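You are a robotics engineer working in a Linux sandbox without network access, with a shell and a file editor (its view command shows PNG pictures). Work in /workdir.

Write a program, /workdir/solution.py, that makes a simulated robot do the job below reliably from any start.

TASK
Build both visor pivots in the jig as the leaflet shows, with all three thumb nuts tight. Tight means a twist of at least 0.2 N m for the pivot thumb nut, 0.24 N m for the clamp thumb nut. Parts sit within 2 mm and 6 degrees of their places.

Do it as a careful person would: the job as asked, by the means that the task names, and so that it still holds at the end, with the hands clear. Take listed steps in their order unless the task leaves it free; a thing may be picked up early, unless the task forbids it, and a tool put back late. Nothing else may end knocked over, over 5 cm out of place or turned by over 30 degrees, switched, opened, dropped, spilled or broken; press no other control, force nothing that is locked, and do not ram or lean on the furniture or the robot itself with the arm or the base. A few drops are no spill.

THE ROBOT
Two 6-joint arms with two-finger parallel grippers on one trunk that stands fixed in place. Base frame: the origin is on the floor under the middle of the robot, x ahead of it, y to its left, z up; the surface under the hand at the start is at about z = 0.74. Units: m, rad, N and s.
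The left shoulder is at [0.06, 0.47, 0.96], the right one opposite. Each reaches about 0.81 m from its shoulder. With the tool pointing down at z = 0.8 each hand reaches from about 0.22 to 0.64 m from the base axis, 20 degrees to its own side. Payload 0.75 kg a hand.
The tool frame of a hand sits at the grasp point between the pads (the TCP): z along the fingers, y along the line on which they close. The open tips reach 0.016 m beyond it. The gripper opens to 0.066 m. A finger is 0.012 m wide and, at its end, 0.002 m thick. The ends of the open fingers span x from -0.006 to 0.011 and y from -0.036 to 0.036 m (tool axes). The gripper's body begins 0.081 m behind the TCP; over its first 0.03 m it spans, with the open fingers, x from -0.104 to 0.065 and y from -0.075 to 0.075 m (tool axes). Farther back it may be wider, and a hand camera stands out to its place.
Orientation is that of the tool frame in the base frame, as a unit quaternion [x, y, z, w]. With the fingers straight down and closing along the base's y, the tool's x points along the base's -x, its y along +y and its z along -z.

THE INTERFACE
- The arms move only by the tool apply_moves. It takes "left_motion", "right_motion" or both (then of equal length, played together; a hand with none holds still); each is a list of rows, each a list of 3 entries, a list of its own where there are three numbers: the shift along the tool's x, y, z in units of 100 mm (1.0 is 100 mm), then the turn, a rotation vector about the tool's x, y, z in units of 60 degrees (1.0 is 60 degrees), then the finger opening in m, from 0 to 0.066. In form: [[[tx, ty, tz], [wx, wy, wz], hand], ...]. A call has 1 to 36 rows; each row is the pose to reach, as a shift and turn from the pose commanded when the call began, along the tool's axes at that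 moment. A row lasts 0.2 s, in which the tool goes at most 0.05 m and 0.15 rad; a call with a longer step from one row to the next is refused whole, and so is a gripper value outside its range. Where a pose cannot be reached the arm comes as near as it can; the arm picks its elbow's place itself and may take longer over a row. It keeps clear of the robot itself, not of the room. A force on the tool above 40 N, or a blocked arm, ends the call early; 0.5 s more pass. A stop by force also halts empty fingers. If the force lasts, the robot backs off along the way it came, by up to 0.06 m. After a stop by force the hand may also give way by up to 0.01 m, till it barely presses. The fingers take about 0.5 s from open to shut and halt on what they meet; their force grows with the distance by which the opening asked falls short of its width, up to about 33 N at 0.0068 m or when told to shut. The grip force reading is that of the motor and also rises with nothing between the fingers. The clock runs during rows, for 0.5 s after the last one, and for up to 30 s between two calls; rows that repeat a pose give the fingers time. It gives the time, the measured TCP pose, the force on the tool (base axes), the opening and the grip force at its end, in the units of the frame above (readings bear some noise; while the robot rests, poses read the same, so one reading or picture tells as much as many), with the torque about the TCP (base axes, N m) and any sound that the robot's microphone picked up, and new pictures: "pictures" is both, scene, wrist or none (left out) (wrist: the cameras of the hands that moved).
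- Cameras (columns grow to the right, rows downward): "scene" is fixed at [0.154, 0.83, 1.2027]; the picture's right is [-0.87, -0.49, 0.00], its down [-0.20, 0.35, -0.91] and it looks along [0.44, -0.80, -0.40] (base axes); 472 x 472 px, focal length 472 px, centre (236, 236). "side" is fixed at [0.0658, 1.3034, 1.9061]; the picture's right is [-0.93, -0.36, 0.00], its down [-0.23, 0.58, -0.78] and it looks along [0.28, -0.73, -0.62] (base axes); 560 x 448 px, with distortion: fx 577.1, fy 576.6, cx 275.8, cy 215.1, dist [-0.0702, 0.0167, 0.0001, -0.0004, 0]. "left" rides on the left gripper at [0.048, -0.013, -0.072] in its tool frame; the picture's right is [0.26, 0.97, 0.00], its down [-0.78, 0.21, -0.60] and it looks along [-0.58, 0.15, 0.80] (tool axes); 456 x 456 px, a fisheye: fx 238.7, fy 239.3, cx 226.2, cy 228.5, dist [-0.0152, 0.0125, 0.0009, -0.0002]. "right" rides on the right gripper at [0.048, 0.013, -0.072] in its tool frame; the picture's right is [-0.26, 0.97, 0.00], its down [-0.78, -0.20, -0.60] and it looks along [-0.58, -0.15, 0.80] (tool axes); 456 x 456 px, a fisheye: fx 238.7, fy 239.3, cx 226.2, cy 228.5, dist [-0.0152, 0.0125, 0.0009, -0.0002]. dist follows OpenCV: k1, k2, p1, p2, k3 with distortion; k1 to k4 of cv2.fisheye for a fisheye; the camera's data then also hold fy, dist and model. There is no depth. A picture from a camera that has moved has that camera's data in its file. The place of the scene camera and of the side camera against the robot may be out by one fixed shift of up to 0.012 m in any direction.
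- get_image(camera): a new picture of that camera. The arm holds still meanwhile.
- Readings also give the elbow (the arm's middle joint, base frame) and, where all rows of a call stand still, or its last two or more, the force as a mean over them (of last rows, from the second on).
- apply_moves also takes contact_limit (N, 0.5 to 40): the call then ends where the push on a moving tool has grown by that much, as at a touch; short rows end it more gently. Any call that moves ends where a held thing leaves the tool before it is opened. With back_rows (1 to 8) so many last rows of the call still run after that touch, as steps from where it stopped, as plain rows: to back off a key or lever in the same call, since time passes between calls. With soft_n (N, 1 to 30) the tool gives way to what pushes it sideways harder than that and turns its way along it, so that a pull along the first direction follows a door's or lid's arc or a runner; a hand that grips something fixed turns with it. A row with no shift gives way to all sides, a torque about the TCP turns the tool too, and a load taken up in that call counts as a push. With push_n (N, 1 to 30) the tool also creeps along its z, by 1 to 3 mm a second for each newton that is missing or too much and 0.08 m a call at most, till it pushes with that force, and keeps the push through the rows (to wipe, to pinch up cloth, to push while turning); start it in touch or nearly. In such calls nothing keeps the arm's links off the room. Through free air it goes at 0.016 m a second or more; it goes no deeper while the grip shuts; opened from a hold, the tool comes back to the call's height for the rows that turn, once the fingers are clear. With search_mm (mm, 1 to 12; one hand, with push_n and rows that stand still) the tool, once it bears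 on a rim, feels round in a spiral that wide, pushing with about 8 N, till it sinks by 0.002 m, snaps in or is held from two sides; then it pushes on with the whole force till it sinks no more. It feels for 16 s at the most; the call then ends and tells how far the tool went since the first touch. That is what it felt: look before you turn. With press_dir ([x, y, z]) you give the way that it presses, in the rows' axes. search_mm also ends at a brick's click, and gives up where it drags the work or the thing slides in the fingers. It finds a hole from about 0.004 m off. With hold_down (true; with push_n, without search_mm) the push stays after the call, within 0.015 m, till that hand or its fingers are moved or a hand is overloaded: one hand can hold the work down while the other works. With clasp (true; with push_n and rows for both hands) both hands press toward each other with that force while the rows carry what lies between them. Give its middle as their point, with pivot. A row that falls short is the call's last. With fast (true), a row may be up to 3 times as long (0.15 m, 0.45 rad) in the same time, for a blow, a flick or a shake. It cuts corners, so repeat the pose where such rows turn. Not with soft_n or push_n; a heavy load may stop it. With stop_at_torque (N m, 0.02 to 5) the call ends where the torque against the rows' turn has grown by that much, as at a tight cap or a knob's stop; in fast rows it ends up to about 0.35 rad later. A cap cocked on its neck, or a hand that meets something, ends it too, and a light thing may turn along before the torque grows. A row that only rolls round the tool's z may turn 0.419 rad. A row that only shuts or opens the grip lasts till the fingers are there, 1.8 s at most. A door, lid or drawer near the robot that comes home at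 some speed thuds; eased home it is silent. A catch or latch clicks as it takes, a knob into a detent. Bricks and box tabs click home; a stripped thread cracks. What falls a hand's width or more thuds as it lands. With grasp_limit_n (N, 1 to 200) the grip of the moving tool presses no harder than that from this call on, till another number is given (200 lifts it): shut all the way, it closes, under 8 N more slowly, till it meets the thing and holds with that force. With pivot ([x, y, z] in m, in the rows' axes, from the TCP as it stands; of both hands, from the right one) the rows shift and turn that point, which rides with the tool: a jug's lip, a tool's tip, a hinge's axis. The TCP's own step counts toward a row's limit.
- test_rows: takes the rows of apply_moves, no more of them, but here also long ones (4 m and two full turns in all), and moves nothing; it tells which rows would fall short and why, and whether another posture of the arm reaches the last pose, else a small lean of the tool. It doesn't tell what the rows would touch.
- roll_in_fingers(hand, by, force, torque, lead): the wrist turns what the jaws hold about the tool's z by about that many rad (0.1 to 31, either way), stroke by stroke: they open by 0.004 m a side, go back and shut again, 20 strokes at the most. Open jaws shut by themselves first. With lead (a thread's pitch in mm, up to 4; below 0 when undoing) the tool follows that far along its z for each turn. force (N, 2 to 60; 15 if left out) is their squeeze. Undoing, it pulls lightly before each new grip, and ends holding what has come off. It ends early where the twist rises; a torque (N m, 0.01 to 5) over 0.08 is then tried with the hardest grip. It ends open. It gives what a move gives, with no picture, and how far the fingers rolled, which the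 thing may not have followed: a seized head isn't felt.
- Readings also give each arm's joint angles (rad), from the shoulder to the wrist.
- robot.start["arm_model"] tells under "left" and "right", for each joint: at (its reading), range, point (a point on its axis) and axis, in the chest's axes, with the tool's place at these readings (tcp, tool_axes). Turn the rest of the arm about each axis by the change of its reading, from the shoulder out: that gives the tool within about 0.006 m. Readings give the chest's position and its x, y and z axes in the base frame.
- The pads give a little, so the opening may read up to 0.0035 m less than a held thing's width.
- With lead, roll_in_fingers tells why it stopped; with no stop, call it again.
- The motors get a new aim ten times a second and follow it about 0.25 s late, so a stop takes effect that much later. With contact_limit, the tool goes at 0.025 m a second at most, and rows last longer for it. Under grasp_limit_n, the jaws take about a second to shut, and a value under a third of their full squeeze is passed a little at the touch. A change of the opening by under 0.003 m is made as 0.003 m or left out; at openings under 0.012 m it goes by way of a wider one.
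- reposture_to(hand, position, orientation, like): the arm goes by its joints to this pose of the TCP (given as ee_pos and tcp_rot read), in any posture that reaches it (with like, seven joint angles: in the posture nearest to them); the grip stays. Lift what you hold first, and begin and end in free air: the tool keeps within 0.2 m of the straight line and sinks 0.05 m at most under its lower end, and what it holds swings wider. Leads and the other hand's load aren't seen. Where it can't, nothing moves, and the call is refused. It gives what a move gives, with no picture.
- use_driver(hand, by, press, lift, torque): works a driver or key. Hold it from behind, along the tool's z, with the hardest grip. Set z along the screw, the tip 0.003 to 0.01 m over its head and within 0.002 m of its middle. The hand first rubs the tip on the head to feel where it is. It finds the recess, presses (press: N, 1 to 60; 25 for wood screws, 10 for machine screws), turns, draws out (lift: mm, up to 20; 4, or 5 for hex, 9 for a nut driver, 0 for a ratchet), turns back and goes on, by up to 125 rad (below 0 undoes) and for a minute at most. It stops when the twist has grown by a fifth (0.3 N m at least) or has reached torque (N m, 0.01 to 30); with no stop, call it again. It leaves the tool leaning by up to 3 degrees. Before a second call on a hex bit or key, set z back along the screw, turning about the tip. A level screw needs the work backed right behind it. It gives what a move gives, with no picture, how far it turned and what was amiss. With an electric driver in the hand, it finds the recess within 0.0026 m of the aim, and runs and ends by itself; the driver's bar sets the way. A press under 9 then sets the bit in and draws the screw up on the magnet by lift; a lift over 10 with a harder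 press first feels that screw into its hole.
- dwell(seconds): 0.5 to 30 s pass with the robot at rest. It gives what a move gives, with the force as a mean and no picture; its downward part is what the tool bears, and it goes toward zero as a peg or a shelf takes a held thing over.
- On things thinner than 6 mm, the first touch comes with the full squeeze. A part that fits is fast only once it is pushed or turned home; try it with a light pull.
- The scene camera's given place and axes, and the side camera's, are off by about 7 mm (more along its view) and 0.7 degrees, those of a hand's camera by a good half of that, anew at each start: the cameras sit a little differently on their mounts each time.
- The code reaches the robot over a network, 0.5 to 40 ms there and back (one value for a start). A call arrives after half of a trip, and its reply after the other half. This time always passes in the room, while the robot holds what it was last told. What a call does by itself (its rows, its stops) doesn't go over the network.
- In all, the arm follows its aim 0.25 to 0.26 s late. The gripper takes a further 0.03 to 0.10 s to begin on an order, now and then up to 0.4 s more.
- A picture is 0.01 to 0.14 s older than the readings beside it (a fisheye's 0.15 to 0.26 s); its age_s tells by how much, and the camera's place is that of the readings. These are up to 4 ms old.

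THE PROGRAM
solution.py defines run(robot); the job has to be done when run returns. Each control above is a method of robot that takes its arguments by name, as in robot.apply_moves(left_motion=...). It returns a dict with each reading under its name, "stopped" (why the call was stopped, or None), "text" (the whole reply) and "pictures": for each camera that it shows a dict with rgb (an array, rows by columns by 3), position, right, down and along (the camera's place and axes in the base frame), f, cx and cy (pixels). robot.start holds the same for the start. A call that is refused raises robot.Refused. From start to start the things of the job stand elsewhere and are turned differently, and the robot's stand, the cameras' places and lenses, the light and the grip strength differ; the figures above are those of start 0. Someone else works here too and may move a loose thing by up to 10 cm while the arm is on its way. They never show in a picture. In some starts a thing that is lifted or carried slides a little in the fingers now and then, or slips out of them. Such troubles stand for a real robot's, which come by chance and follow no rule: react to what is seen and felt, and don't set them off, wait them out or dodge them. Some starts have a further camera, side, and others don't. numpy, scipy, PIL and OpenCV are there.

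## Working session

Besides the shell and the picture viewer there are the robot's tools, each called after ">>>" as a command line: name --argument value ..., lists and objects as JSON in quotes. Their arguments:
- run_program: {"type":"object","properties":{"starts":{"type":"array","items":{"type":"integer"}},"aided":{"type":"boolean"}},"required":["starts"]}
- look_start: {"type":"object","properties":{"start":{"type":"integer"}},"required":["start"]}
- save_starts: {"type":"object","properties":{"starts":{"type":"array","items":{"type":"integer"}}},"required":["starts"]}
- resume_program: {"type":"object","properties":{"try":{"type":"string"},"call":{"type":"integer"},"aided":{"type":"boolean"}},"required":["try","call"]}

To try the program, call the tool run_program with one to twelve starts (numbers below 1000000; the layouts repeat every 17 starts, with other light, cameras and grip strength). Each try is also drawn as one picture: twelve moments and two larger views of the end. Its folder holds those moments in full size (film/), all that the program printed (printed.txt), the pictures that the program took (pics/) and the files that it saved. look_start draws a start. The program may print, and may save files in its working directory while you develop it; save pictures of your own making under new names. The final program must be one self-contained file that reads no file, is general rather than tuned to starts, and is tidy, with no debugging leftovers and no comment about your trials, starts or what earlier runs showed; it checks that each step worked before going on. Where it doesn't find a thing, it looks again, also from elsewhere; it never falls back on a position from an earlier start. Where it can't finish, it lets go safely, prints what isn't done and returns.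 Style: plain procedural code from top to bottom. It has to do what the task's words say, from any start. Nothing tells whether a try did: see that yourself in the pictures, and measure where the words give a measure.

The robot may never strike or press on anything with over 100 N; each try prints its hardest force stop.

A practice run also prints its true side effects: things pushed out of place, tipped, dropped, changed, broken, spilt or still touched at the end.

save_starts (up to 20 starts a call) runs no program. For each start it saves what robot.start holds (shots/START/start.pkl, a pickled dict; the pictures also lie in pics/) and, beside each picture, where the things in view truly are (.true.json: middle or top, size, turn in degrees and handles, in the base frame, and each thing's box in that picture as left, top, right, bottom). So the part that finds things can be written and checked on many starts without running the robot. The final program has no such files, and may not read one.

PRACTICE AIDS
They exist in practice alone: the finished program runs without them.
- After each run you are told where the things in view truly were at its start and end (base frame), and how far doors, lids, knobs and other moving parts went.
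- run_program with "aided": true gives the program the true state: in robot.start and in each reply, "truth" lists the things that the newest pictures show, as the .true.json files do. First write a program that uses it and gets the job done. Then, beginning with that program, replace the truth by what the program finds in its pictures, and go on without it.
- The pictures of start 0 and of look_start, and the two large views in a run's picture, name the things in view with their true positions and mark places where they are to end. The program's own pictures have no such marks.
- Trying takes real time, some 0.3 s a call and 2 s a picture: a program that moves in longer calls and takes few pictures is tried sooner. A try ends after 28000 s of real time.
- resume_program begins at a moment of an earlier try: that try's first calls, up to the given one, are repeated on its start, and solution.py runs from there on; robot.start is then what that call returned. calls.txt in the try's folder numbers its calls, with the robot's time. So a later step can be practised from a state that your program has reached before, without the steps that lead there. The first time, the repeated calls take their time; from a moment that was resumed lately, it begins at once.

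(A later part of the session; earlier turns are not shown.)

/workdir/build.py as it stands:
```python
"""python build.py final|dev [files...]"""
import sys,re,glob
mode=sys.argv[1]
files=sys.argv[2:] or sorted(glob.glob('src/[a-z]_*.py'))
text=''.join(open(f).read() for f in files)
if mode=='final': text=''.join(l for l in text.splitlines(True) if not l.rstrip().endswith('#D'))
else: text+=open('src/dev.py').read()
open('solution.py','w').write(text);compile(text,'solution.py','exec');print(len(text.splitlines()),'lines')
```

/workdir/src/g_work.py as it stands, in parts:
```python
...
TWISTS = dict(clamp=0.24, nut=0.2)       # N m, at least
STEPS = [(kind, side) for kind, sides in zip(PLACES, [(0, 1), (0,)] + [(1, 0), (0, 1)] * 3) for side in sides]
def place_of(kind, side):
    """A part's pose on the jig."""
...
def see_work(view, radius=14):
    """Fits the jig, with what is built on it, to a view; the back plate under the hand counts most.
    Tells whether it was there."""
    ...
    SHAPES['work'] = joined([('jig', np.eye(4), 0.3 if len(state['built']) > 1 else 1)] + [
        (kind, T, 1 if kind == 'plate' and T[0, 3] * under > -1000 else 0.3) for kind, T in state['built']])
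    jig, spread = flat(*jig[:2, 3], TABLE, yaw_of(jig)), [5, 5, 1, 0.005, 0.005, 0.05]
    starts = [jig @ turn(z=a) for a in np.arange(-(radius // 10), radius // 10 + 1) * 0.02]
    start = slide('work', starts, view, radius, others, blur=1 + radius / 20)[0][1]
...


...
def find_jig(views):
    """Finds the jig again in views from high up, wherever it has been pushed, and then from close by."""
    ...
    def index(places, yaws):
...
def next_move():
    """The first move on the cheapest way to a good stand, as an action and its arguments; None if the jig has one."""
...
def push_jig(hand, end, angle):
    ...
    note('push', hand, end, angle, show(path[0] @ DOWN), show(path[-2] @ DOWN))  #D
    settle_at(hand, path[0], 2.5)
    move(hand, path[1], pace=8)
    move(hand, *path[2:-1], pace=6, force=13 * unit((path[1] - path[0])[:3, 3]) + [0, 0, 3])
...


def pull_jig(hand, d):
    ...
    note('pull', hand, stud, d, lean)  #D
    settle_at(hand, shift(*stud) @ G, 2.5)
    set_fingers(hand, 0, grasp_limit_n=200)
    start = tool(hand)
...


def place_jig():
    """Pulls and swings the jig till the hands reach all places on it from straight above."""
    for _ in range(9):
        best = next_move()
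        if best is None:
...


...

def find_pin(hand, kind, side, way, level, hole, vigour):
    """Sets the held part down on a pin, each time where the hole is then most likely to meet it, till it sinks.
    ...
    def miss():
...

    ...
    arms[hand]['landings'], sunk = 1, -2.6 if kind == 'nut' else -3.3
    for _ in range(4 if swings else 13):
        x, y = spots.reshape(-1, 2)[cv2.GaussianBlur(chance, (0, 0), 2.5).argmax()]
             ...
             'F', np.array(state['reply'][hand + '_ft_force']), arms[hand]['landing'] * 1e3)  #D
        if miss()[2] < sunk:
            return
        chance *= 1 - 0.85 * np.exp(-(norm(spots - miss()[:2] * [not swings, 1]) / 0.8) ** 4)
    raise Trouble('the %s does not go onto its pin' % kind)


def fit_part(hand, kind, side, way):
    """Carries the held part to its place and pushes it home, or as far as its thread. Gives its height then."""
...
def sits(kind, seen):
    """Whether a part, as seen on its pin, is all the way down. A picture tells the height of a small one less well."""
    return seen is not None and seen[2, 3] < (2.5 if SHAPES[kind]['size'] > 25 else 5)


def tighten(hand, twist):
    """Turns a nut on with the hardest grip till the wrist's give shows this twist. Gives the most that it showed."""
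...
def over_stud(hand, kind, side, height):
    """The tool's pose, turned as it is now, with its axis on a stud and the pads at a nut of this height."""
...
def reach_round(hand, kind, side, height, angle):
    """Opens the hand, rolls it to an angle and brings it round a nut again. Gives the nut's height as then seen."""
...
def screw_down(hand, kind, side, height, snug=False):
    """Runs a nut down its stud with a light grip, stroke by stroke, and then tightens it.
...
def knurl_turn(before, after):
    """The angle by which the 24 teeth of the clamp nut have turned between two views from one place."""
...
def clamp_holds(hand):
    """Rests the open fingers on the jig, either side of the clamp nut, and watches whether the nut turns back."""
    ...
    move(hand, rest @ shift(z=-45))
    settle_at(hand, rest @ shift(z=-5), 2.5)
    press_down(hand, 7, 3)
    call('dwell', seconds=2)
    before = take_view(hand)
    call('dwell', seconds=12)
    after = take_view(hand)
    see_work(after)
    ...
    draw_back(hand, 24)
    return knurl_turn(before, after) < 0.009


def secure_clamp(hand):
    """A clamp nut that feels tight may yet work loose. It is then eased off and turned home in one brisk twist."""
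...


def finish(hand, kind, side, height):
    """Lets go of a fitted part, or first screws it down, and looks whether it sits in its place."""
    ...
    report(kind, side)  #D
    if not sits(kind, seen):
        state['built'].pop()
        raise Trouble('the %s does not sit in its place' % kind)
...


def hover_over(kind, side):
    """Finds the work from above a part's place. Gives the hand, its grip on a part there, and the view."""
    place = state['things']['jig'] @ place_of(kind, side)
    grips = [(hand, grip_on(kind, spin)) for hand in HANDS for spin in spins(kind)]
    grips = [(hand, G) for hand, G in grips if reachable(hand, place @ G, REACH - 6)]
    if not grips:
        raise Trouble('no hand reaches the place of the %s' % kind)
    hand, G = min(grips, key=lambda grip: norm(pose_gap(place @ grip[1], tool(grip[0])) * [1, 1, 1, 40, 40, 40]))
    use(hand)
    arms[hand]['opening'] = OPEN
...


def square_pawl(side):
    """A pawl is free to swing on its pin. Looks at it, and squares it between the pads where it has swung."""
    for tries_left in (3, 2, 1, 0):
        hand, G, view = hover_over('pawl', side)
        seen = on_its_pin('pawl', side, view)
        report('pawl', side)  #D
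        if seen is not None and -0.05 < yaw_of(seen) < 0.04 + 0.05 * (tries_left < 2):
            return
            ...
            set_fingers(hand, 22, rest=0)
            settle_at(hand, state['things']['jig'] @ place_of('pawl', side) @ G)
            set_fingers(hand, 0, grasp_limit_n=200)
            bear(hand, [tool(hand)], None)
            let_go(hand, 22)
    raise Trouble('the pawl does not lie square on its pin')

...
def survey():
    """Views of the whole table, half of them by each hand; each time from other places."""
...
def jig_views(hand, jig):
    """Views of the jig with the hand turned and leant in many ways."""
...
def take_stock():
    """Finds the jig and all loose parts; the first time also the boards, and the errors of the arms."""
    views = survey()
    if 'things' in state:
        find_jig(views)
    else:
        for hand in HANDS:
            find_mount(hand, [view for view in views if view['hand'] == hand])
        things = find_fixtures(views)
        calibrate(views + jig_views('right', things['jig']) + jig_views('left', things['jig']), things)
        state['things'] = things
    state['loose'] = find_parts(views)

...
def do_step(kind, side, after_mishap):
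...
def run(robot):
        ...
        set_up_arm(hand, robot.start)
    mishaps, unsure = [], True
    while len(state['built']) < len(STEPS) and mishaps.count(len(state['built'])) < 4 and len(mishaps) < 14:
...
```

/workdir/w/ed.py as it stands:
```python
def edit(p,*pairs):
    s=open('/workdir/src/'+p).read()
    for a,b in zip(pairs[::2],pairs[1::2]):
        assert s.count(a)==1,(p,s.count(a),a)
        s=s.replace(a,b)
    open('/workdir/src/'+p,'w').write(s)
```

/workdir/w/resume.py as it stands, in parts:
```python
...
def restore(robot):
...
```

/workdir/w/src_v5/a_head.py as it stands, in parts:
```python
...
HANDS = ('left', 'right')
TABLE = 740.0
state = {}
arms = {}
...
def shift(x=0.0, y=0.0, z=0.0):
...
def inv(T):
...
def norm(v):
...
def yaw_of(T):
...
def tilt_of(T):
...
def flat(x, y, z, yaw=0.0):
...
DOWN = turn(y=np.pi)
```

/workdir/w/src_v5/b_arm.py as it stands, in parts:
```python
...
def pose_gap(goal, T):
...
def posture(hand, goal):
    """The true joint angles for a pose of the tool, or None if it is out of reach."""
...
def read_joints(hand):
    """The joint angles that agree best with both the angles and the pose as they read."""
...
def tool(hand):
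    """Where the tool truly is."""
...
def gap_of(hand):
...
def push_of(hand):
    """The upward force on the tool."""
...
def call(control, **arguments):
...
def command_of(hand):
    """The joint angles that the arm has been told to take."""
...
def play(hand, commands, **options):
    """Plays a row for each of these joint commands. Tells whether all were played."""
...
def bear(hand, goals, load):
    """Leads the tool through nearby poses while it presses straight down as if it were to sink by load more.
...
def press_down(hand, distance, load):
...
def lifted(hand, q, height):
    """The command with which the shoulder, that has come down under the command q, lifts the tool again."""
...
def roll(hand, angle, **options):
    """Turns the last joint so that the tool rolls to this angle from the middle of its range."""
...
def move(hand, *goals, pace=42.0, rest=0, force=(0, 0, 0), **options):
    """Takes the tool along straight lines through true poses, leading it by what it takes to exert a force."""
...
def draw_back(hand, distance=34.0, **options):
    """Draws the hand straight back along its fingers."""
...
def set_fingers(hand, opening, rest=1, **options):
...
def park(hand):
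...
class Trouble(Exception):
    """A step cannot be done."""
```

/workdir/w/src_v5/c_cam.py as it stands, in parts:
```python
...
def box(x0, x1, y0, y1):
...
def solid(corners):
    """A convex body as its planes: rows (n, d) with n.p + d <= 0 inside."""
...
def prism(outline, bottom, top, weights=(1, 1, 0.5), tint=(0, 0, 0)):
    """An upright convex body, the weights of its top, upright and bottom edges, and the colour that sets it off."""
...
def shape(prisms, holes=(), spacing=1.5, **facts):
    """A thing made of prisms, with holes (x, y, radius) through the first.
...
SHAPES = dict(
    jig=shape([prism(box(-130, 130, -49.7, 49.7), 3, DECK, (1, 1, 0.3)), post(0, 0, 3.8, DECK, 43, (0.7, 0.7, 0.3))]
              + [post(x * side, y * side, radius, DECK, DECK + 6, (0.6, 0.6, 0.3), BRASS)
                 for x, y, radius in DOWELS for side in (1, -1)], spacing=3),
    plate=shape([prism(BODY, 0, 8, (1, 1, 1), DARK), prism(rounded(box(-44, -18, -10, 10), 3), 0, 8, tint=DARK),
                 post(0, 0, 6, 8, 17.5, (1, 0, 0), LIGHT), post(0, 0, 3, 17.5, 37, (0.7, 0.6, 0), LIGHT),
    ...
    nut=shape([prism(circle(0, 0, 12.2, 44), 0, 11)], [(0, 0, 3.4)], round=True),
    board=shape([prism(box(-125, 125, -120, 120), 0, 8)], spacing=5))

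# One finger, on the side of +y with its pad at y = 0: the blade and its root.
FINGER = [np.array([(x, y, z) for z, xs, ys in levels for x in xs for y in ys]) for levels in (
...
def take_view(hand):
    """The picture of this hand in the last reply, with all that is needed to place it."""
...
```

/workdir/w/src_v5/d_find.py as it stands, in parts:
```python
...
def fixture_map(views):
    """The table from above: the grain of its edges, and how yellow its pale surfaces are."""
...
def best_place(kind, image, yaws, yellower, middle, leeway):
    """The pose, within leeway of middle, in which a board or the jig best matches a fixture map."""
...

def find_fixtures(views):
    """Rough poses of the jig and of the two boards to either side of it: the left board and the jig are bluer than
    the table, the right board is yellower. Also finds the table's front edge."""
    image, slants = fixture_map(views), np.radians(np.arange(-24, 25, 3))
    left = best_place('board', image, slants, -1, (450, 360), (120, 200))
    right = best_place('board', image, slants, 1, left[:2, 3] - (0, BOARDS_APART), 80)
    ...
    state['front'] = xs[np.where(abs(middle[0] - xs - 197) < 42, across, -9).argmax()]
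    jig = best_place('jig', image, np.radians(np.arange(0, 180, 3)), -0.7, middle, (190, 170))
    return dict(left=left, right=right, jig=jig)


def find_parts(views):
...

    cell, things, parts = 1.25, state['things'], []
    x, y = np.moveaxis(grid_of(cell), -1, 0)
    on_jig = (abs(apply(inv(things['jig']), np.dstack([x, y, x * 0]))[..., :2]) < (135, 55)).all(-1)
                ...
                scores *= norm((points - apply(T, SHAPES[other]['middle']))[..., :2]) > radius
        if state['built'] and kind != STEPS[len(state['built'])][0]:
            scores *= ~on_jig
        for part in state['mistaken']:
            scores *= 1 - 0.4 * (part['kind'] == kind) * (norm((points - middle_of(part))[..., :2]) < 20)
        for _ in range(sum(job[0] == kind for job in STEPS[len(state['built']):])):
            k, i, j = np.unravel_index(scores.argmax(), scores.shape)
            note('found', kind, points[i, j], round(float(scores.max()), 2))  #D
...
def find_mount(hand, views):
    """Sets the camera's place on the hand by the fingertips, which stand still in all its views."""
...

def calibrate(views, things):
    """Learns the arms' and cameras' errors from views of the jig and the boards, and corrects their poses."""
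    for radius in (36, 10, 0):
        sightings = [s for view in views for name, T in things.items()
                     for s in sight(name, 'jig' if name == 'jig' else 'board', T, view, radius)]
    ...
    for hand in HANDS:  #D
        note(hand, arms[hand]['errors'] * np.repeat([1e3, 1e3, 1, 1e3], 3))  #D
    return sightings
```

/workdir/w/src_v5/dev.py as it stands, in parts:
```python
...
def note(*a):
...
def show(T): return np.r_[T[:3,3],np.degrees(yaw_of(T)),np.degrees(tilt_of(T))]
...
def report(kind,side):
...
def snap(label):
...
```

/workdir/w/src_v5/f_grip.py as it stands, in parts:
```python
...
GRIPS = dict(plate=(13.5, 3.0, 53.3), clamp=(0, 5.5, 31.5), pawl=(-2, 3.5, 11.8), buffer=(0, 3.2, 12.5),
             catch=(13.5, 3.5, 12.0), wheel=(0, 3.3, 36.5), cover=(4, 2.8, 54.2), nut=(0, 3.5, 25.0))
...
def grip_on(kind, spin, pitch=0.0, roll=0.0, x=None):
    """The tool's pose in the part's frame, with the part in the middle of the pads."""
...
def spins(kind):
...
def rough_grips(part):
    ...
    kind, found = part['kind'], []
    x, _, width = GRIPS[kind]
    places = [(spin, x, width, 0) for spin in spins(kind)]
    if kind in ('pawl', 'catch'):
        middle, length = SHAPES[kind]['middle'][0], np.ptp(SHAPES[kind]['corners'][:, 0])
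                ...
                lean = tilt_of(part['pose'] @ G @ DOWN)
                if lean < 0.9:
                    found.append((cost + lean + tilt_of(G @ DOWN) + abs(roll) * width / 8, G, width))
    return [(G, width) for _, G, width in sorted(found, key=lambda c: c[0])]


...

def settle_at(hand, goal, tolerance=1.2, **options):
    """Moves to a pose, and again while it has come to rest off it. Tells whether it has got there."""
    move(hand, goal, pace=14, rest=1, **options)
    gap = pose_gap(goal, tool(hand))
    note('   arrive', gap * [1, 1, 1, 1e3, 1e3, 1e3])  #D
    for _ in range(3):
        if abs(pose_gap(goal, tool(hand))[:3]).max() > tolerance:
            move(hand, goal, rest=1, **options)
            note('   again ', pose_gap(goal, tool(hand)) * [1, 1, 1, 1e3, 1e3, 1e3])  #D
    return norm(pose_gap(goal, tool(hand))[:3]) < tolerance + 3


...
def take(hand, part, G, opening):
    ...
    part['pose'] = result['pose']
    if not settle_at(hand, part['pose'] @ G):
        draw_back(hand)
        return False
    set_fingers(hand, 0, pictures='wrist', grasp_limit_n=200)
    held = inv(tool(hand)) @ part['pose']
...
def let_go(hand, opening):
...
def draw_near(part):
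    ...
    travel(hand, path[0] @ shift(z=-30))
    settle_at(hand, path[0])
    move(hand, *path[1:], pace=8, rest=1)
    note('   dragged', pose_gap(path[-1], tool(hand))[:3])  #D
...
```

```bash
cd /workdir && cat > w/e1.py <<'E'
import sys;sys.path.insert(0,'w')
from ed import edit
# 1 boards
edit('d_find.py','''def find_fixtures(views):
    """Rough poses of the jig and of the two boards to either side of it: the left board and the jig are bluer than
    the table, the right board is yellower. Also finds the table's front edge."""
    image, slants = fixture_map(views), np.radians(np.arange(-24, 25, 3))
''','''def find_boards(image):
    """Rough poses of the two boards in a fixture map: the left one is bluer than the table, the right one yellower.
    Also finds the table's front edge."""
    slants = np.radians(np.arange(-24, 25, 3))
''','''    jig = best_place('jig', image, np.radians(np.arange(0, 180, 3)), -0.7, middle, (190, 170))
    return dict(left=left, right=right, jig=jig)
''','''    return dict(left=left, right=right)


def find_fixtures(image):
    """Rough poses of the boards and of the jig, which is bluer than the table and stands between them."""
    boards = find_boards(image)
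    middle = (boards['left'] + boards['right'])[:2, 3] / 2
    return dict(boards, jig=best_place('jig', image, np.radians(np.arange(0, 180, 3)), -0.7, middle, (190, 170)))
''','''        if state['built'] and kind != STEPS[len(state['built'])][0]:
''','''        if state['built'] and kind not in to_fit[:1]:
''','''        for _ in range(sum(job[0] == kind for job in STEPS[len(state['built']):])):
''','''        for _ in range(to_fit.count(kind)):
''','''    cell, things, parts = 1.25, state['things'], []
''','''    cell, things, parts, to_fit = 1.25, state['things'], [], [kind for kind, _ in STEPS[len(state['built']):]]
''','''def calibrate(views, things):''','''def calibrate(views, things, radii):''',
'''    for radius in (36, 10, 0):
''','''    for radius in radii:
''','''        note(hand, arms[hand]['errors'] * np.repeat([1e3, 1e3, 1, 1e3], 3))  #D
    return sightings
''','''        note(hand, arms[hand]['errors'] * np.repeat([1e3, 1e3, 1, 1e3], 3), show(things[hand]))  #D
''')
edit('g_work.py','''    """Finds the jig and all loose parts; the first time also the boards, and the errors of the arms."""
    views = survey()
    if 'things' in state:
        find_jig(views)
    else:
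        for hand in HANDS:
            find_mount(hand, [view for view in views if view['hand'] == hand])
        things = find_fixtures(views)
        calibrate(views + jig_views('right', things['jig']) + jig_views('left', things['jig']), things)
        state['things'] = things
''','''    """Finds the jig, the boards and all loose parts; the first time also the errors of the arms."""
    views = survey()
    if 'things' in state:
        find_jig(views)
        for hand, board in find_boards(fixture_map(views)).items():
            note('board', hand, show(board), show(state['things'][hand]))  #D
            if norm((board - state['things'][hand])[:2, 3]) > 10:
                state['things'][hand] = board
    else:
        for hand in HANDS:
            find_mount(hand, [view for view in views if view['hand'] == hand])
        things = find_fixtures(fixture_map(views))
        all_views = views + jig_views('right', things['jig']) + jig_views('left', things['jig'])
        calibrate(all_views, things, (36, 10))
        things.update(find_boards(fixture_map(views)))
        calibrate(all_views, things, (10, 0))
        state['things'] = things
''',
# 2 weights
'''    """Fits the jig, with what is built on it, to a view; the back plate under the hand counts most.''',
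'''    """Fits the jig, with what is built on it, to a view; the pivot under the hand counts most.''',
'''        (kind, T, 1 if kind == 'plate' and T[0, 3] * under > -1000 else 0.3) for kind, T in state['built']])
    jig, spread = flat(*jig[:2, 3], TABLE, yaw_of(jig)), [5, 5, 1, 0.005, 0.005, 0.05]
''','''        (kind, T, 0.3 if kind == 'clamp' else 1 if T[0, 3] * under > -1000 else 0.05) for kind, T in state['built']])
    jig, spread = flat(*jig[:2, 3], TABLE, yaw_of(jig)), [5, 5, 2, 0.01, 0.01, 0.05]
''',
# 3 caught
'''def find_pin(hand, kind, side, way, level, hole, vigour):''','''def caught(hand):
    """Nudges the held part sideways and back. Tells whether a stud has kept it from following."""
    bear(hand, [tool(hand)], None)
    q, before = command_of(hand), tool(hand)[:2, 3]
    aside = q + np.eye(6)[0] * 12 / norm(before - arms[hand]['shoulder'][:2])
    play(hand, [(q + aside) / 2, aside, aside])
    moved = norm(tool(hand)[:2, 3] - before)
    note('     nudge', round(moved, 1), np.array(state['reply'][hand + '_ft_force']))  #D
    play(hand, [q, q])
    return moved < 4.5


def find_pin(hand, kind, side, way, level, hole, vigour):''',
'''    for _ in range(4 if swings else 13):''','''    for _ in range(6 if swings else 13):''',
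'''        if miss()[2] < sunk:
            return
        chance *= 1 - 0.85 * np.exp(-(norm(spots - miss()[:2] * [not swings, 1]) / 0.8) ** 4)
''','''        chance *= 1 - 0.85 * np.exp(-(norm(spots - miss()[:2] * [not swings, 1]) / 0.8) ** 4)
        if miss()[2] < sunk and (kind not in TWISTS or caught(hand)):
            return
''',
# 4
'''    """Whether a part, as seen on its pin, is all the way down. A picture tells the height of a small one less well."""
''','''    """Whether a part, as seen on its pin, is all the way down. A picture tells the height of a small one less well."""
''',
'''    if not sits(kind, seen):
        state['built'].pop()''','''    if seen is None or kind not in TWISTS and not sits(kind, seen):
        state['built'].pop()''',
# 6
'''    settle_at(hand, path[0], 2.5)
    move(hand, path[1], pace=8)''','''    if not settle_at(hand, path[0], 2.5):
        return
    move(hand, path[1], pace=8)''',
'''    settle_at(hand, shift(*stud) @ G, 2.5)
''','''    if not settle_at(hand, shift(*stud) @ G, 2.5):
        return
''',
'''    for _ in range(9):
        best = next_move()''','''    for _ in range(10):
        best = next_move()''',
'''    for tries_left in (3, 2, 1, 0):
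        hand, G, view = hover_over('pawl', side)''','''    for tries_left in (4, 3, 2, 1, 0):
        hand, G, view = hover_over('pawl', side)''',
'''(tries_left < 2):''','''(tries_left < 3):''',
'''            settle_at(hand, state['things']['jig'] @ place_of('pawl', side) @ G)
            set_fingers(hand, 0, grasp_limit_n=200)
            bear(hand, [tool(hand)], None)
            let_go(hand, 22)
''','''            if settle_at(hand, state['things']['jig'] @ place_of('pawl', side) @ G):
                set_fingers(hand, 0, grasp_limit_n=200)
                bear(hand, [tool(hand)], None)
                let_go(hand, 22)
''')
edit('f_grip.py','''def settle_at(hand, goal, tolerance=1.2, **options):
    """Moves to a pose, and again while it has come to rest off it. Tells whether it has got there."""
    move(hand, goal, pace=14, rest=1, **options)
    gap = pose_gap(goal, tool(hand))
    note('   arrive', gap * [1, 1, 1, 1e3, 1e3, 1e3])  #D
    for _ in range(3):
        if abs(pose_gap(goal, tool(hand))[:3]).max() > tolerance:
            move(hand, goal, rest=1, **options)
            note('   again ', pose_gap(goal, tool(hand)) * [1, 1, 1, 1e3, 1e3, 1e3])  #D
    return norm(pose_gap(goal, tool(hand))[:3]) < tolerance + 3
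''','''def settle_at(hand, goal, tolerance=1.2):
    """Moves to a pose, and again while it has come to rest off it with nothing in its way.
    Tells whether it has got there; if not, it draws back."""
    for k in range(4):
        free = move(hand, goal, pace=14, rest=1)
        gap = pose_gap(goal, tool(hand))[:3]
        note('   again ' if k else '   arrive', gap, 'Fz', push_of(hand))  #D
        if not free or abs(gap).max() < tolerance or gap[2] < -4 and push_of(hand) > 6.5:
            break
    if norm(gap) > tolerance + 3:
        draw_back(hand)
    return norm(gap) <= tolerance + 3
''','''    if not settle_at(hand, part['pose'] @ G):
        draw_back(hand)
        return False
''','''    if not settle_at(hand, part['pose'] @ G):
        return False
''','''    settle_at(hand, path[0])
    move(hand, *path[1:], pace=8, rest=1)''','''    if not settle_at(hand, path[0], 2):
        return
    move(hand, *path[1:], pace=8, rest=1)''',
# 7
'''                if lean < 0.9:
                    found.append((cost + lean + tilt_of(G @ DOWN) + abs(roll) * width / 8, G, width))
''','''                if lean < 0.9:
                    total = cost + lean + tilt_of(G @ DOWN) + abs(roll) * width / 8
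                    found += [(total + abs(d) / 15, G @ shift(d), width) for d in asides]
''','''    x, _, width = GRIPS[kind]
    places = [(spin, x, width, 0) for spin in spins(kind)]
''','''    x, _, width = GRIPS[kind]
    places, asides = [(spin, x, width, 0) for spin in spins(kind)], (0, 3, -3) if width < 13 else (0,)
''')
edit('c_cam.py','''    board=shape([prism(box(-125, 125, -120, 120), 0, 8)], spacing=5))
''','''    board=shape([prism(box(-125, 125, -120, 120), 0, 8)], spacing=5))
SHAPES['board']['hull'] = solid(SHAPES['board']['corners'] * [1.016, 1.016, 1])     # with a margin for the fingers
''')
E
python w/e1.py && python build.py dev && python w/lint.py; cat w/data.py; grep -n "calibrate\|find_fixtures" w/*.py | cut -c1-160
```

```text
2121 lines
unused: ['BRASS', 'time', 'true_parts']
long lines [2086, 2101, 2103, 2106, 2110, 2118, 2121]
import pickle,cv2,numpy as np,glob,sys
sys.path.insert(0,'/workdir/w')
from mont import mont
def load(run):
    D=pickle.load(open(f'/workdir/runs/{run}/log.pkl','rb'))
    for e in D['log']: e['view']['rgb']=cv2.imdecode(e['view'].pop('png'),1)
    return D
def lib(*files):
    g={'note':print,'keep':lambda *a,**k:None};files=files or sorted(glob.glob('/workdir/src/[a-z]_*.py'))
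    for f in files: exec(compile(open(f).read(),f,'exec'),g)
    return g
np.set_printoptions(suppress=True,precision=1,linewidth=220)
NAMES={'pivot jig':'jig','back plate':'plate','ratchet wheel':'wheel','pawl':'pawl','buffer':'buffer','release catch':'catch','pivot cover':'cover','pivot thumb nut':'nut','clamp thumb nut':'clamp'}
def draw(g,view,items,s=3,crop=True,pad=14,gam=.7,size=None,dots=True):
    U=[]
    for kind,T in items:
        rows=g['visible_edges'](kind,T,view,[i for i in items if i[1] is not T]);u=g['project'](view,g['apply'](g['inv'](g['camera'](view))@T,rows[:,:3]));U.append(u)
    u=np.concatenate(U) if U else np.zeros((0,2))
    a,b=(np.maximum(U[0].min(0)-pad,0).astype(int),np.minimum(U[0].max(0)+pad,455).astype(int)) if crop else (np.zeros(2,int),np.array([456,456]))
    if (b-a).min()<5: a,b=np.zeros(2,int),np.array([456,456])
    if size: s=size/(b-a).max()
    im=cv2.resize(view['rgb'][a[1]:b[1],a[0]:b[0],::-1],None,fx=s,fy=s,interpolation=cv2.INTER_CUBIC);im=((im/255.)**gam*255).astype(np.uint8)
    fr=g['is_free'](g['prepare'](view),u)
    for p,f in zip((u-a+.5)*s-.5,fr) if dots else (): cv2.circle(im,(int(round(p[0])),int(round(p[1]))),1 if s>3.5 else 0,(255,0,255) if f else (0,255,0),-1)
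    return im
def setup(g,D):
    g['state'].clear();g['arms'].clear()
    for h in ('left','right'): g['set_up_arm'](h,D['start'])
def truths(D):
    T={}
    for L in [D['start'].get('truth')]+[e['truth'] for e in D['log']]:
        for t in L or []:
            if not any(n==t['name'] and np.linalg.norm(np.array(c)-t['centre'])<.01 for n,c in T): T[t['name'],tuple(t['centre'])]=t
    return list(T.values())
def calibrated(g,r):
    D=load(r);setup(g,D);er,th,fr=pickle.load(open(f'/workdir/runs/{r}/cal.pkl','rb'));g['state']['front']=fr
    for h in er:g['arms'][h].update(er[h])
    return D,th
RUNS=[r.split('/')[-1] for r in sorted(glob.glob('/workdir/runs/00[78]_*'))]
w/data.py:35:def calibrated(g,r):
w/dims5.py:9:    D,th=calibrated(g,r)
w/e1.py:4:edit('d_find.py','''def find_fixtures(views):
w/e1.py:17:def find_fixtures(image):
w/e1.py:28:''','''def calibrate(views, things):''','''def calibrate(views, things, radii):''',
w/e1.py:42:        things = find_fixtures(views)
w/e1.py:43:        calibrate(views + jig_views('right', things['jig']) + jig_views('left', things['jig']), things)
w/e1.py:56:        things = find_fixtures(fixture_map(views))
w/e1.py:58:        calibrate(all_views, things, (36, 10))
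w/e1.py:60:        calibrate(all_views, things, (10, 0))
w/t_b.py:5:    D,th=calibrated(g,r)
w/t_cal.py:10:    t0=time.time();th=g['find_fixtures']([e['view'] for e in D['log'] if e['tag'] in('survey','high')]);t1=time.time()
w/t_cal.py:14:    S=g['calibrate']([e['view'] for e in D['log'] if e['tag'] in('survey','high','jig')],th)
w/t_col.py:5:    D,th=calibrated(g,r);V=[e['view'] for e in D['log'] if e['tag']=='survey'][:12]
w/t_cover.py:4:D,th=calibrated(g,'008_start30');V={h:G.prepare([e['view'] for e in D['log'] if e['tag']=='survey' and e['view']['hand']==h][0]) for h in G.HANDS
w/t_drag.py:5:D,th=calibrated(g,'008_start21');G.state.update(things=th,built=[]);G.TRUTH.clear()
w/t_find.py:5:    D,th=calibrated(g,r[5:]);V=[e['view'] for e in D['log'] if e['tag']=='survey'][:12]
w/t_floor.py:7:    D,th=calibrated(g,r);G.state.update(things=th,built=[]);G.TRUTH.clear()
w/t_grey.py:5:    D,th=calibrated(g,r);V=[G.prepare(e['view']) for e in D['log'] if e['tag']=='survey'][:18];TT=truths(D)
w/t_ov.py:6:    D,th=calibrated(g,r)
w/t_part.py:7:    D,th=calibrated(g,r)
w/t_pl2.py:7:    D,th=calibrated(g,r);G.state.update(things=th,built=[]);G.TRUTH.clear()
w/t_plan.py:6:    D,th=calibrated(g,r);G.state.update(things=th,built=[]);G.TRUTH.clear()
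w/t_refind.py:9:    th=G.find_fixtures(V)
w/t_res.py:5:    D,th=calibrated(g,r)
w/t_side.py:6:    D,th=calibrated(g,r)
w/t_side.py:16:    D,th=calibrated(g,r);P=G.sight('jig','jig',J,v,0);U=G.inv(P[0]['U'])
w/t_top.py:5:    D,th=calibrated(g,r);V=[e['view'] for e in D['log'] if e['tag']=='survey'][:12];G.state.update(things=th,built=[],mistaken=[])
```

```bash
cd /workdir && cat > w/e2.py <<'E'
import sys;sys.path.insert(0,'w')
from ed import edit
s=open('src/g_work.py').read()
a=s.index('def secure_clamp(hand):');b=s.index('def finish(hand')
edit('g_work.py',s[a:b],'''def unscrew_clamp(hand):
    """Runs the clamp nut up its stud, stroke by stroke, till a light pull lifts it. The hand then holds it."""
    height = 0.0
    for _ in range(12):
        height = reach_round(hand, 'clamp', 0, height, 2.7)
        set_fingers(hand, 0, rest=0, grasp_limit_n=16 if 0.7 < height < 5.5 else 200)
        if gap_of(hand) < GRIPS['clamp'][2] - 8:
            break
        height += 1.1
        bear(hand, [over_stud(hand, 'clamp', 0, height)], None)
        roll(hand, -2.7)
        note('    unscrewed', round(height, 1), round(gap_of(hand), 1))  #D
        if height > 6.6:
            before = tool(hand)
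            play(hand, [lifted(hand, command_of(hand), 4)] * 3)
            note('    pulled', (tool(hand) - before)[:3, 3], push_of(hand))  #D
            if (tool(hand) - before)[2, 3] > 6:
                held = inv(before) @ state['things']['jig'] @ place_of('clamp', 0) @ shift(z=height)
                arms[hand]['holds'] = dict(kind='clamp', pose=held, gap=gap_of(hand))
                return draw_back(hand, 24)
            bear(hand, [before], None)
    raise Trouble('the clamp nut does not come off')


def secure_clamp(hand):
    """A clamp nut that feels tight may yet work loose. It is then taken off and run on afresh."""
    for _ in range(5):
        if clamp_holds(hand):
            return
        unscrew_clamp(hand)
        way = yaw_of(tool(hand) @ DOWN) - yaw_of(state['things']['jig'])
        screw_down(hand, 'clamp', 0, fit_part(hand, 'clamp', 0, way))


def check_clamp():
    """Tries the clamp nut once more between the finished pivots, since the work on the jig may have eased it."""
    hand, G, _ = hover_over('clamp', 0, (0.4, np.pi + 0.4))
    set_fingers(hand, 50, rest=0)
    if not settle_at(hand, state['things']['jig'] @ place_of('clamp', 0) @ G, 2.5):
        raise Trouble('the %s hand does not get to the clamp nut' % hand)
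    angle = arms[hand]['sense'] * read_joints(hand)[5]
    for _ in range(8):
        twist = tighten(hand, TWISTS['clamp'] + 0.18)
        bear(hand, [tool(hand)], None)
        report('clamp', 0)  #D
        if twist > TWISTS['clamp'] + 0.15:
            return let_go(hand, 44)
        reach_round(hand, 'clamp', 0, 0, angle)
    raise Trouble('the clamp nut does not come tight')


''',
'''def hover_over(kind, side):
    """Finds the work from above a part's place. Gives the hand, its grip on a part there, and the view."""
    place = state['things']['jig'] @ place_of(kind, side)
    grips = [(hand, grip_on(kind, spin)) for hand in HANDS for spin in spins(kind)]
''','''def hover_over(kind, side, ways=()):
    """Finds the work from above a part's place. Gives the hand, its grip on a part there, and the view."""
    def effort(hand, G):
        wound_up = arms[hand]['sense'] * posture(hand, place @ G)[5] > 2
        return norm(pose_gap(place @ G, tool(hand)) * [1, 1, 1, 40, 40, 40]) + 1000 * wound_up * (kind in TWISTS)

    place = state['things']['jig'] @ place_of(kind, side)
    grips = [(hand, grip_on(kind, spin)) for hand in HANDS for spin in ways or spins(kind)]
''','''    hand, G = min(grips, key=lambda grip: norm(pose_gap(place @ grip[1], tool(grip[0])) * [1, 1, 1, 40, 40, 40]))
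''','''    hand, G = min(grips, key=lambda grip: effort(*grip))
''',
'''    call('dwell', seconds=12)
''','''    call('dwell', seconds=8)
''','''    return knurl_turn(before, after) < 0.009
''','''    return abs(knurl_turn(before, after)) < 0.006
''',
'''    settle_at(hand, rest @ shift(z=-5), 2.5)
    press_down(hand, 7, 3)
''','''    if not settle_at(hand, rest @ shift(z=-5), 2.5):
        raise Trouble('the %s hand does not get down beside the clamp nut' % hand)
    press_down(hand, 7, 3)
''')
s=open('src/g_work.py').read()
a=s.index('    mishaps, unsure = [], True')
edit('g_work.py',s[a:],'''    mishaps, unsure, checked = [], True, False
    while not checked and mishaps.count(len(state['built'])) < 4 and len(mishaps) < 14:
        try:
            if unsure:
                for hand in HANDS:
                    free_hand(hand)
                take_stock()
            unsure, done = False, len(state['built'])
            snap((STEPS + ['check'])[done])  #D
            if done < len(STEPS):
                do_step(*STEPS[done], done in mishaps)
            else:
                check_clamp()
                checked = True
        except (Trouble, robot.Refused) as trouble:
            print('Mishap:', trouble)
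            note('MISHAP', trouble)  #D
            mishaps.append(len(state['built']))
            unsure = True
    for hand in HANDS:
        for action in (free_hand, park):
            try:
                action(hand)
            except (Trouble, robot.Refused) as trouble:
                print('Mishap:', trouble)
    left_over = ['%s %d' % (kind, side + 1) for kind, side in STEPS[len(state['built']):]]
    if checked:
        print('Both pivots are built and all three nuts are tight.')
    else:
        print('Not done: ' + ', '.join(left_over + ['the last check of the clamp nut']))
''')
E
python w/e2.py && python build.py dev && python w/lint.py; grep -n "=====" runs/028_start72/dbg.txt | head -5; grep -n "=====" runs/028_start73/dbg.txt | head -5;  grep -n "=====" runs/028_start66/dbg.txt; ls w/*.py | tr '\n' ' '
```

```text
2168 lines
unused: ['BRASS', 'time', 'true_parts']
long lines [2133, 2148, 2150, 2153, 2157, 2165, 2168]
29:[38 96s] ===== ('plate', 0)
108:[150 358s] ===== ('plate', 1)
144:[198 468s] ===== ('clamp', 0)
415:[586 1060s] ===== ('pawl', 1)
441:[615 1122s] ===== ('pawl', 1)
29:[38 93s] ===== ('plate', 0)
115:[156 338s] ===== ('plate', 1)
141:[184 388s] ===== ('clamp', 0)
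480:[651 1078s] ===== ('pawl', 1)
508:[682 1138s] ===== ('pawl', 0)
29:[42 108s] ===== ('plate', 0)
62:[98 243s] ===== ('plate', 1)
83:[123 286s] ===== ('clamp', 0)
220:[321 625s] ===== ('pawl', 1)
248:[361 696s] ===== ('pawl', 0)
267:[384 737s] ===== ('buffer', 0)
297:[420 809s] ===== ('buffer', 0)
330:[464 893s] ===== ('buffer', 1)
359:[493 944s] ===== ('catch', 1)
379:[516 983s] ===== ('catch', 0)
405:[554 1050s] ===== ('wheel', 0)
444:[608 1149s] ===== ('wheel', 1)
481:[642 1215s] ===== ('cover', 1)
514:[686 1307s] ===== ('cover', 0)
555:[746 1429s] ===== ('nut', 0)
677:[907 1690s] ===== ('nut', 1)
w/_snap.py w/an1.py w/an2.py w/ba1.py w/base.py w/cal1.py w/cam.py w/data.py w/dbg.py w/dims1.py w/dims2.py w/dims3.py w/dims4.py w/dims5.py w/dims6.py w/dims7.py w/e1.py w/e2.py w/ed.py w/edge0.py w/kin.py w/leaf.py w/lint.py w/look.py w/mk_pecks.py w/mont.py w/resume.py w/show.py w/sr.py w/t_abs.py w/t_b.py w/t_bias.py w/t_board.py w/t_cal.py w/t_case.py w/t_clamp.py w/t_col.py w/t_cover.py w/t_creep.py w/t_crop.py w/t_drag.py w/t_drift.py w/t_exam.py w/t_find.py w/t_fing.py w/t_fing2.py w/t_floor.py w/t_full.py w/t_grey.py w/t_in.py w/t_in2.py w/t_jump.py w/t_knurl.py w/t_lag.py w/t_land.py w/t_lay.py w/t_lev.py w/t_log.py w/t_moves.py w/t_nuts.py w/t_ov.py w/t_part.py w/t_pawl.py w/t_peck.py w/t_phase.py w/t_pl2.py w/t_plan.py w/t_refind.py w/t_reg.py w/t_res.py w/t_side.py w/t_stair.py w/t_tap.py w/t_tilt.py w/t_top.py w/t_truth.py w/t_tw.py w/t_weights.py w/t_work.py w/t_x.py w/t_z.py w/t_zoom.py w/tab.py w/x_clamp.py w/x_clamp2.py w/x_clamp3.py w/x_clamp4.py w/x_clamp5.py w/x_clamp6.py w/x_creep.py w/x_data.py w/x_ins.py w/x_nut.py w/x_pull.py w/x_push.py w/x_stair.py w/z2.py w/z3.py w/z4.py w/zoom.py 
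```

```bash
cd /workdir && grep -n "WATCH\|=====" runs/028_start66/dbg.txt | sed -n 1,6p; python w/dbg.py 028_start66 215 250 | cut -c1-160 | grep -v twist; sed -n 236,250p runs/028_start66/calls.txt | cut -c1-150; cat w/x_clamp6.py; for r in runs/028*; do echo $r $(grep -m1 WATCH $r/dbg.txt | cut -c1-40); done
```

```text
29:[42 108s] ===== ('plate', 0)
62:[98 243s] ===== ('plate', 1)
83:[123 286s] ===== ('clamp', 0)
187:[275 555s]    WATCH 4.16 Fz 8.8 [-0.8  1.6 -0. ]
215:[317 620s]    WATCH -6.55 Fz 11.6 [ 1.9 -1.8 -0.4]
220:[321 625s] ===== ('pawl', 1)
217 poise [-0.2 -0.6] 0.6 [3.1 4.7 2.5 1.4 -3.5 1.9] Fz 3.2
218 placed clamp [-0.1 0 0.2 4.2 -4.7 -0] 0.61 {w .68}
218 TRUE clamp 0 [0 0 1 0 0 -7] 0
218 stroke 0.2 False
225 poise [0 -0.8] -1.4 [4.4 9.1 0.9 -1.5 -3.5 3.6] Fz 2.6
226 placed clamp [0.1 -0.2 -0.1 9.1 2.1 0] 0.55 {w .67}
226 TRUE clamp 0 [0 0 0 0 0 46] 0
226 stroke 0 False
229 > apply_moves ['stopped in row 4 (left hand): the torque grew by the amount asked; the commanded pose is now t
234 poise [0.7 0.9] 0.6 [1.2 4.7 3.6 -0.9 -4.5 3.3] Fz 1.9
235 placed clamp [-0.1 -0.2 -0.8 4.4 3.5 -0] 0.52 {w .69}
235 TRUE clamp 0 [0 0 0 0 0 -13] 0
235 stroke 0 True
236 503.5 s reposture_to
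237 505.1 s apply_moves
238 505.8 s apply_moves
239 506.5 s apply_moves
240 507.2 s apply_moves
241 508.0 s apply_moves
242 508.7 s apply_moves
243 509.4 s apply_moves
244 510.1 s apply_moves
245 510.8 s apply_moves
246 511.6 s apply_moves
247 512.3 s apply_moves
248 513.0 s apply_moves
249 513.7 s apply_moves
250 514.4 s apply_moves
def regrip(hand,angle=-0.3):
    reach_round(hand,'clamp',0,0,angle); set_fingers(hand,0,grasp_limit_n=200); bear(hand,[tool(hand)],None)
def felt(hand): return '%.2f gap %.1f'%(WRIST_STIFFNESS*arms[hand]['sense']*(command_of(hand)[5]-read_joints(hand)[5]),gap_of(hand))
def undo(hand):
    regrip(hand); roll(hand,-1.6); bear(hand,[tool(hand)],None)
def run(robot):
    restore(robot); state['surveys'] = 1
    hand='left'; use(hand); state['built']=[b for b in state['built'] if b[0]!='clamp']
    arms[hand]['opening']=OPEN
    G=min((state['things']['jig'] @ place_of('clamp', 0) @ grip_on('clamp', s) for s in np.radians([0, 90, 180, 270])), key=lambda T: abs(posture(hand,T)[5]) if posture(hand,T) is not None else 9)
    see_work(look_from(hand,G@shift(z=-38)))
    screw_down(hand,'clamp',0,0,True)
    note('PRODUCTION'); secure_clamp(hand)
    note('SLOW CENTRED'); undo(hand); screw_down(hand,'clamp',0,0)
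    note('PRODUCTION'); secure_clamp(hand)
    note('ON AXIS'); undo(hand); regrip(hand)
    T=tool(hand); c=shift(*over_stud(hand,'clamp',0,0)[:3,3])
    bear(hand,[c@turn(z=-a)@inv(c)@T for a in np.arange(.14,2.01,.14)],None); note('  BRISK',felt(hand)); bear(hand,[tool(hand)],None); clamp_holds(hand)
    note('ON AXIS FAST'); undo(hand); regrip(hand)
    p=apply(inv(tool(hand)),over_stud(hand,'clamp',0,0)[:3,3])
    send(hand,[np.eye(6)[5]*a for a in (.4,.8,1.2,1.6,2.0)],pivot=[float(p[0]/1e3),float(p[1]/1e3),0.],fast=True); arms[hand]['command']=None
    bear(hand,[tool(hand)],None); clamp_holds(hand)
    note('PRODUCTION'); secure_clamp(hand)
runs/028_start60 [235 482s] WATCH 1.66 Fz 12.1 [-0.7
runs/028_start61 [262 556s] WATCH -1.11 Fz 11.8 [-1.
runs/028_start62 [271 547s] WATCH 6.63 Fz 11.2 [-0.8
runs/028_start63 [241 469s] WATCH -6.08 Fz 13.5 [ 0.2
runs/028_start64
runs/028_start65 [245 532s] WATCH 0.02 Fz 11.6 [-0.8
runs/028_start66 [275 555s] WATCH 4.16 Fz 8.8 [-0.8 1
runs/028_start68 [287 610s] WATCH 0.25 Fz 13.0 [ 0.2
runs/028_start70 [249 525s] WATCH 2.79 Fz 12.1 [ 0.8 -
runs/028_start72 [335 682s] WATCH 5.31 Fz 11.2 [-1.1
runs/028_start73 [328 622s] WATCH 3.88 Fz 12.5 [ 0.8 -
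runs/028_start75 [403 847s] WATCH 0.03 Fz 10.7 [-0.8
```

```bash
cd /workdir && grep -n "=====\|take \(left\|right\) clamp" runs/028_start63/dbg.txt | sed -n 1,6p; sed -n 238,246p runs/028_start63/calls.txt; cat > w/x_cyc.py <<'E'
def run(robot):
    restore(robot); state['surveys'] = 1
    state['loose']=[p for p in state['loose'] if p['kind']!='clamp']
    hand=min(HANDS,key=lambda h:tool(h)[2,3]); arms[hand]['opening']=50
    see_work(take_view(hand))
    for _ in range(2):
        unscrew_clamp(hand)
        way = yaw_of(tool(hand) @ DOWN) - yaw_of(state['things']['jig'])
        screw_down(hand, 'clamp', 0, fit_part(hand, 'clamp', 0, way))
        clamp_holds(hand)
    state['built'].append(('clamp',place_of('clamp',0)))
    park(hand)
    check_clamp()
    for h in HANDS: park(h)
E
python w/resume.py 028_start63 w/x_cyc.py $(grep "===== ('clamp'" runs/028_start63/dbg.txt | sed 's/\[\([0-9]*\) .*/\1/')
```

```text
29:[41 104s] ===== ('plate', 0)
53:[79 200s] ===== ('plate', 1)
76:[104 249s] ===== ('clamp', 0)
78:[109 260s] take right clamp [ 1.1 -1.1 -0.   0.1 -0.  -0. ] 0.78
182:[245 475s] ===== ('pawl', 1)
212:[288 562s] ===== ('pawl', 0)
238 454.7 s dwell
239 455.6 s apply_moves
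240 468.2 s dwell
241 469.1 s apply_moves
242 471.0 s apply_moves
243 472.2 s apply_moves
244 473.7 s apply_moves
245 474.7 s apply_moves
246 479.6 s apply_moves
2188 lines
```

>>> resume_program --try "028_start63" --call 242 --aided true

```text
start 63: the program ran to its end; ended at 962 s after 274 calls; force stops 0; side effects: vp clamp is still touched; picture: runs/029_start63/film.png
truly, at the start (base frame, m): pivot jig middle [0.428, -0.132, 0.761], turned 175.0 degrees; back plate middle [0.349, 0.137, 0.766], turned 175.0 degrees; ratchet wheel middle [0.296, 0.205, 0.744], turned 10.0 degrees; pawl middle [0.547, 0.388, 0.744], turned 151.0 degrees; buffer middle [0.29, 0.252, 0.744], turned -89.0 degrees; release catch middle [0.46, 0.265, 0.756], turned 85.0 degrees; pivot cover middle [0.511, 0.298, 0.752], turned -91.0 degrees; back plate middle [0.318, -0.301, 0.766], turned 139.0 degrees; ratchet wheel middle [0.42, -0.289, 0.752], turned -92.0 degrees; pawl middle [0.313, -0.391, 0.752], turned 5.0 degrees; buffer middle [0.319, -0.216, 0.744], turned -165.0 degrees; release catch middle [0.415, -0.44, 0.756], turned -5.0 degrees; pivot cover middle [0.537, -0.319, 0.752], turned -94.0 degrees; pivot thumb nut middle [0.411, 0.316, 0.753], turned 37.0 degrees; pivot thumb nut middle [0.419, -0.378, 0.753], turned -46.0 degrees; clamp thumb nut middle [0.32, -0.464, 0.756], turned 38.0 degrees
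truly, at the end (base frame, m): pivot jig middle [0.428, -0.132, 0.761], turned 175.0 degrees; back plate middle [0.366, -0.127, 0.777], turned 174.0 degrees; ratchet wheel middle [0.296, 0.205, 0.744], turned 10.0 degrees; pawl middle [0.547, 0.388, 0.744], turned 151.0 degrees; buffer middle [0.29, 0.252, 0.744], turned -89.0 degrees; release catch middle [0.459, 0.262, 0.756], turned 86.0 degrees; pivot cover middle [0.51, 0.296, 0.752], turned -90.0 degrees; back plate middle [0.489, -0.138, 0.777], turned -5.0 degrees; ratchet wheel middle [0.42, -0.289, 0.752], turned -92.0 degrees; pawl middle [0.313, -0.391, 0.752], turned 5.0 degrees; buffer middle [0.319, -0.216, 0.744], turned -165.0 degrees; release catch middle [0.415, -0.44, 0.756], turned -5.0 degrees; pivot cover middle [0.537, -0.319, 0.752], turned -94.0 degrees; pivot thumb nut middle [0.41, 0.313, 0.753], turned 37.0 degrees; pivot thumb nut middle [0.419, -0.378, 0.753], turned -46.0 degrees; clamp thumb nut middle [0.428, -0.132, 0.787], turned -77.0 degrees
Traceback (most recent call last):
  File "solution.py", line 2133, in run
    unscrew_clamp(hand)
    ~~~~~~~~~~~~~^^^^^^
  File "solution.py", line 1904, in unscrew_clamp
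    raise Trouble('the clamp nut does not come off')
<run_path>.Trouble: the clamp nut does not come off
```

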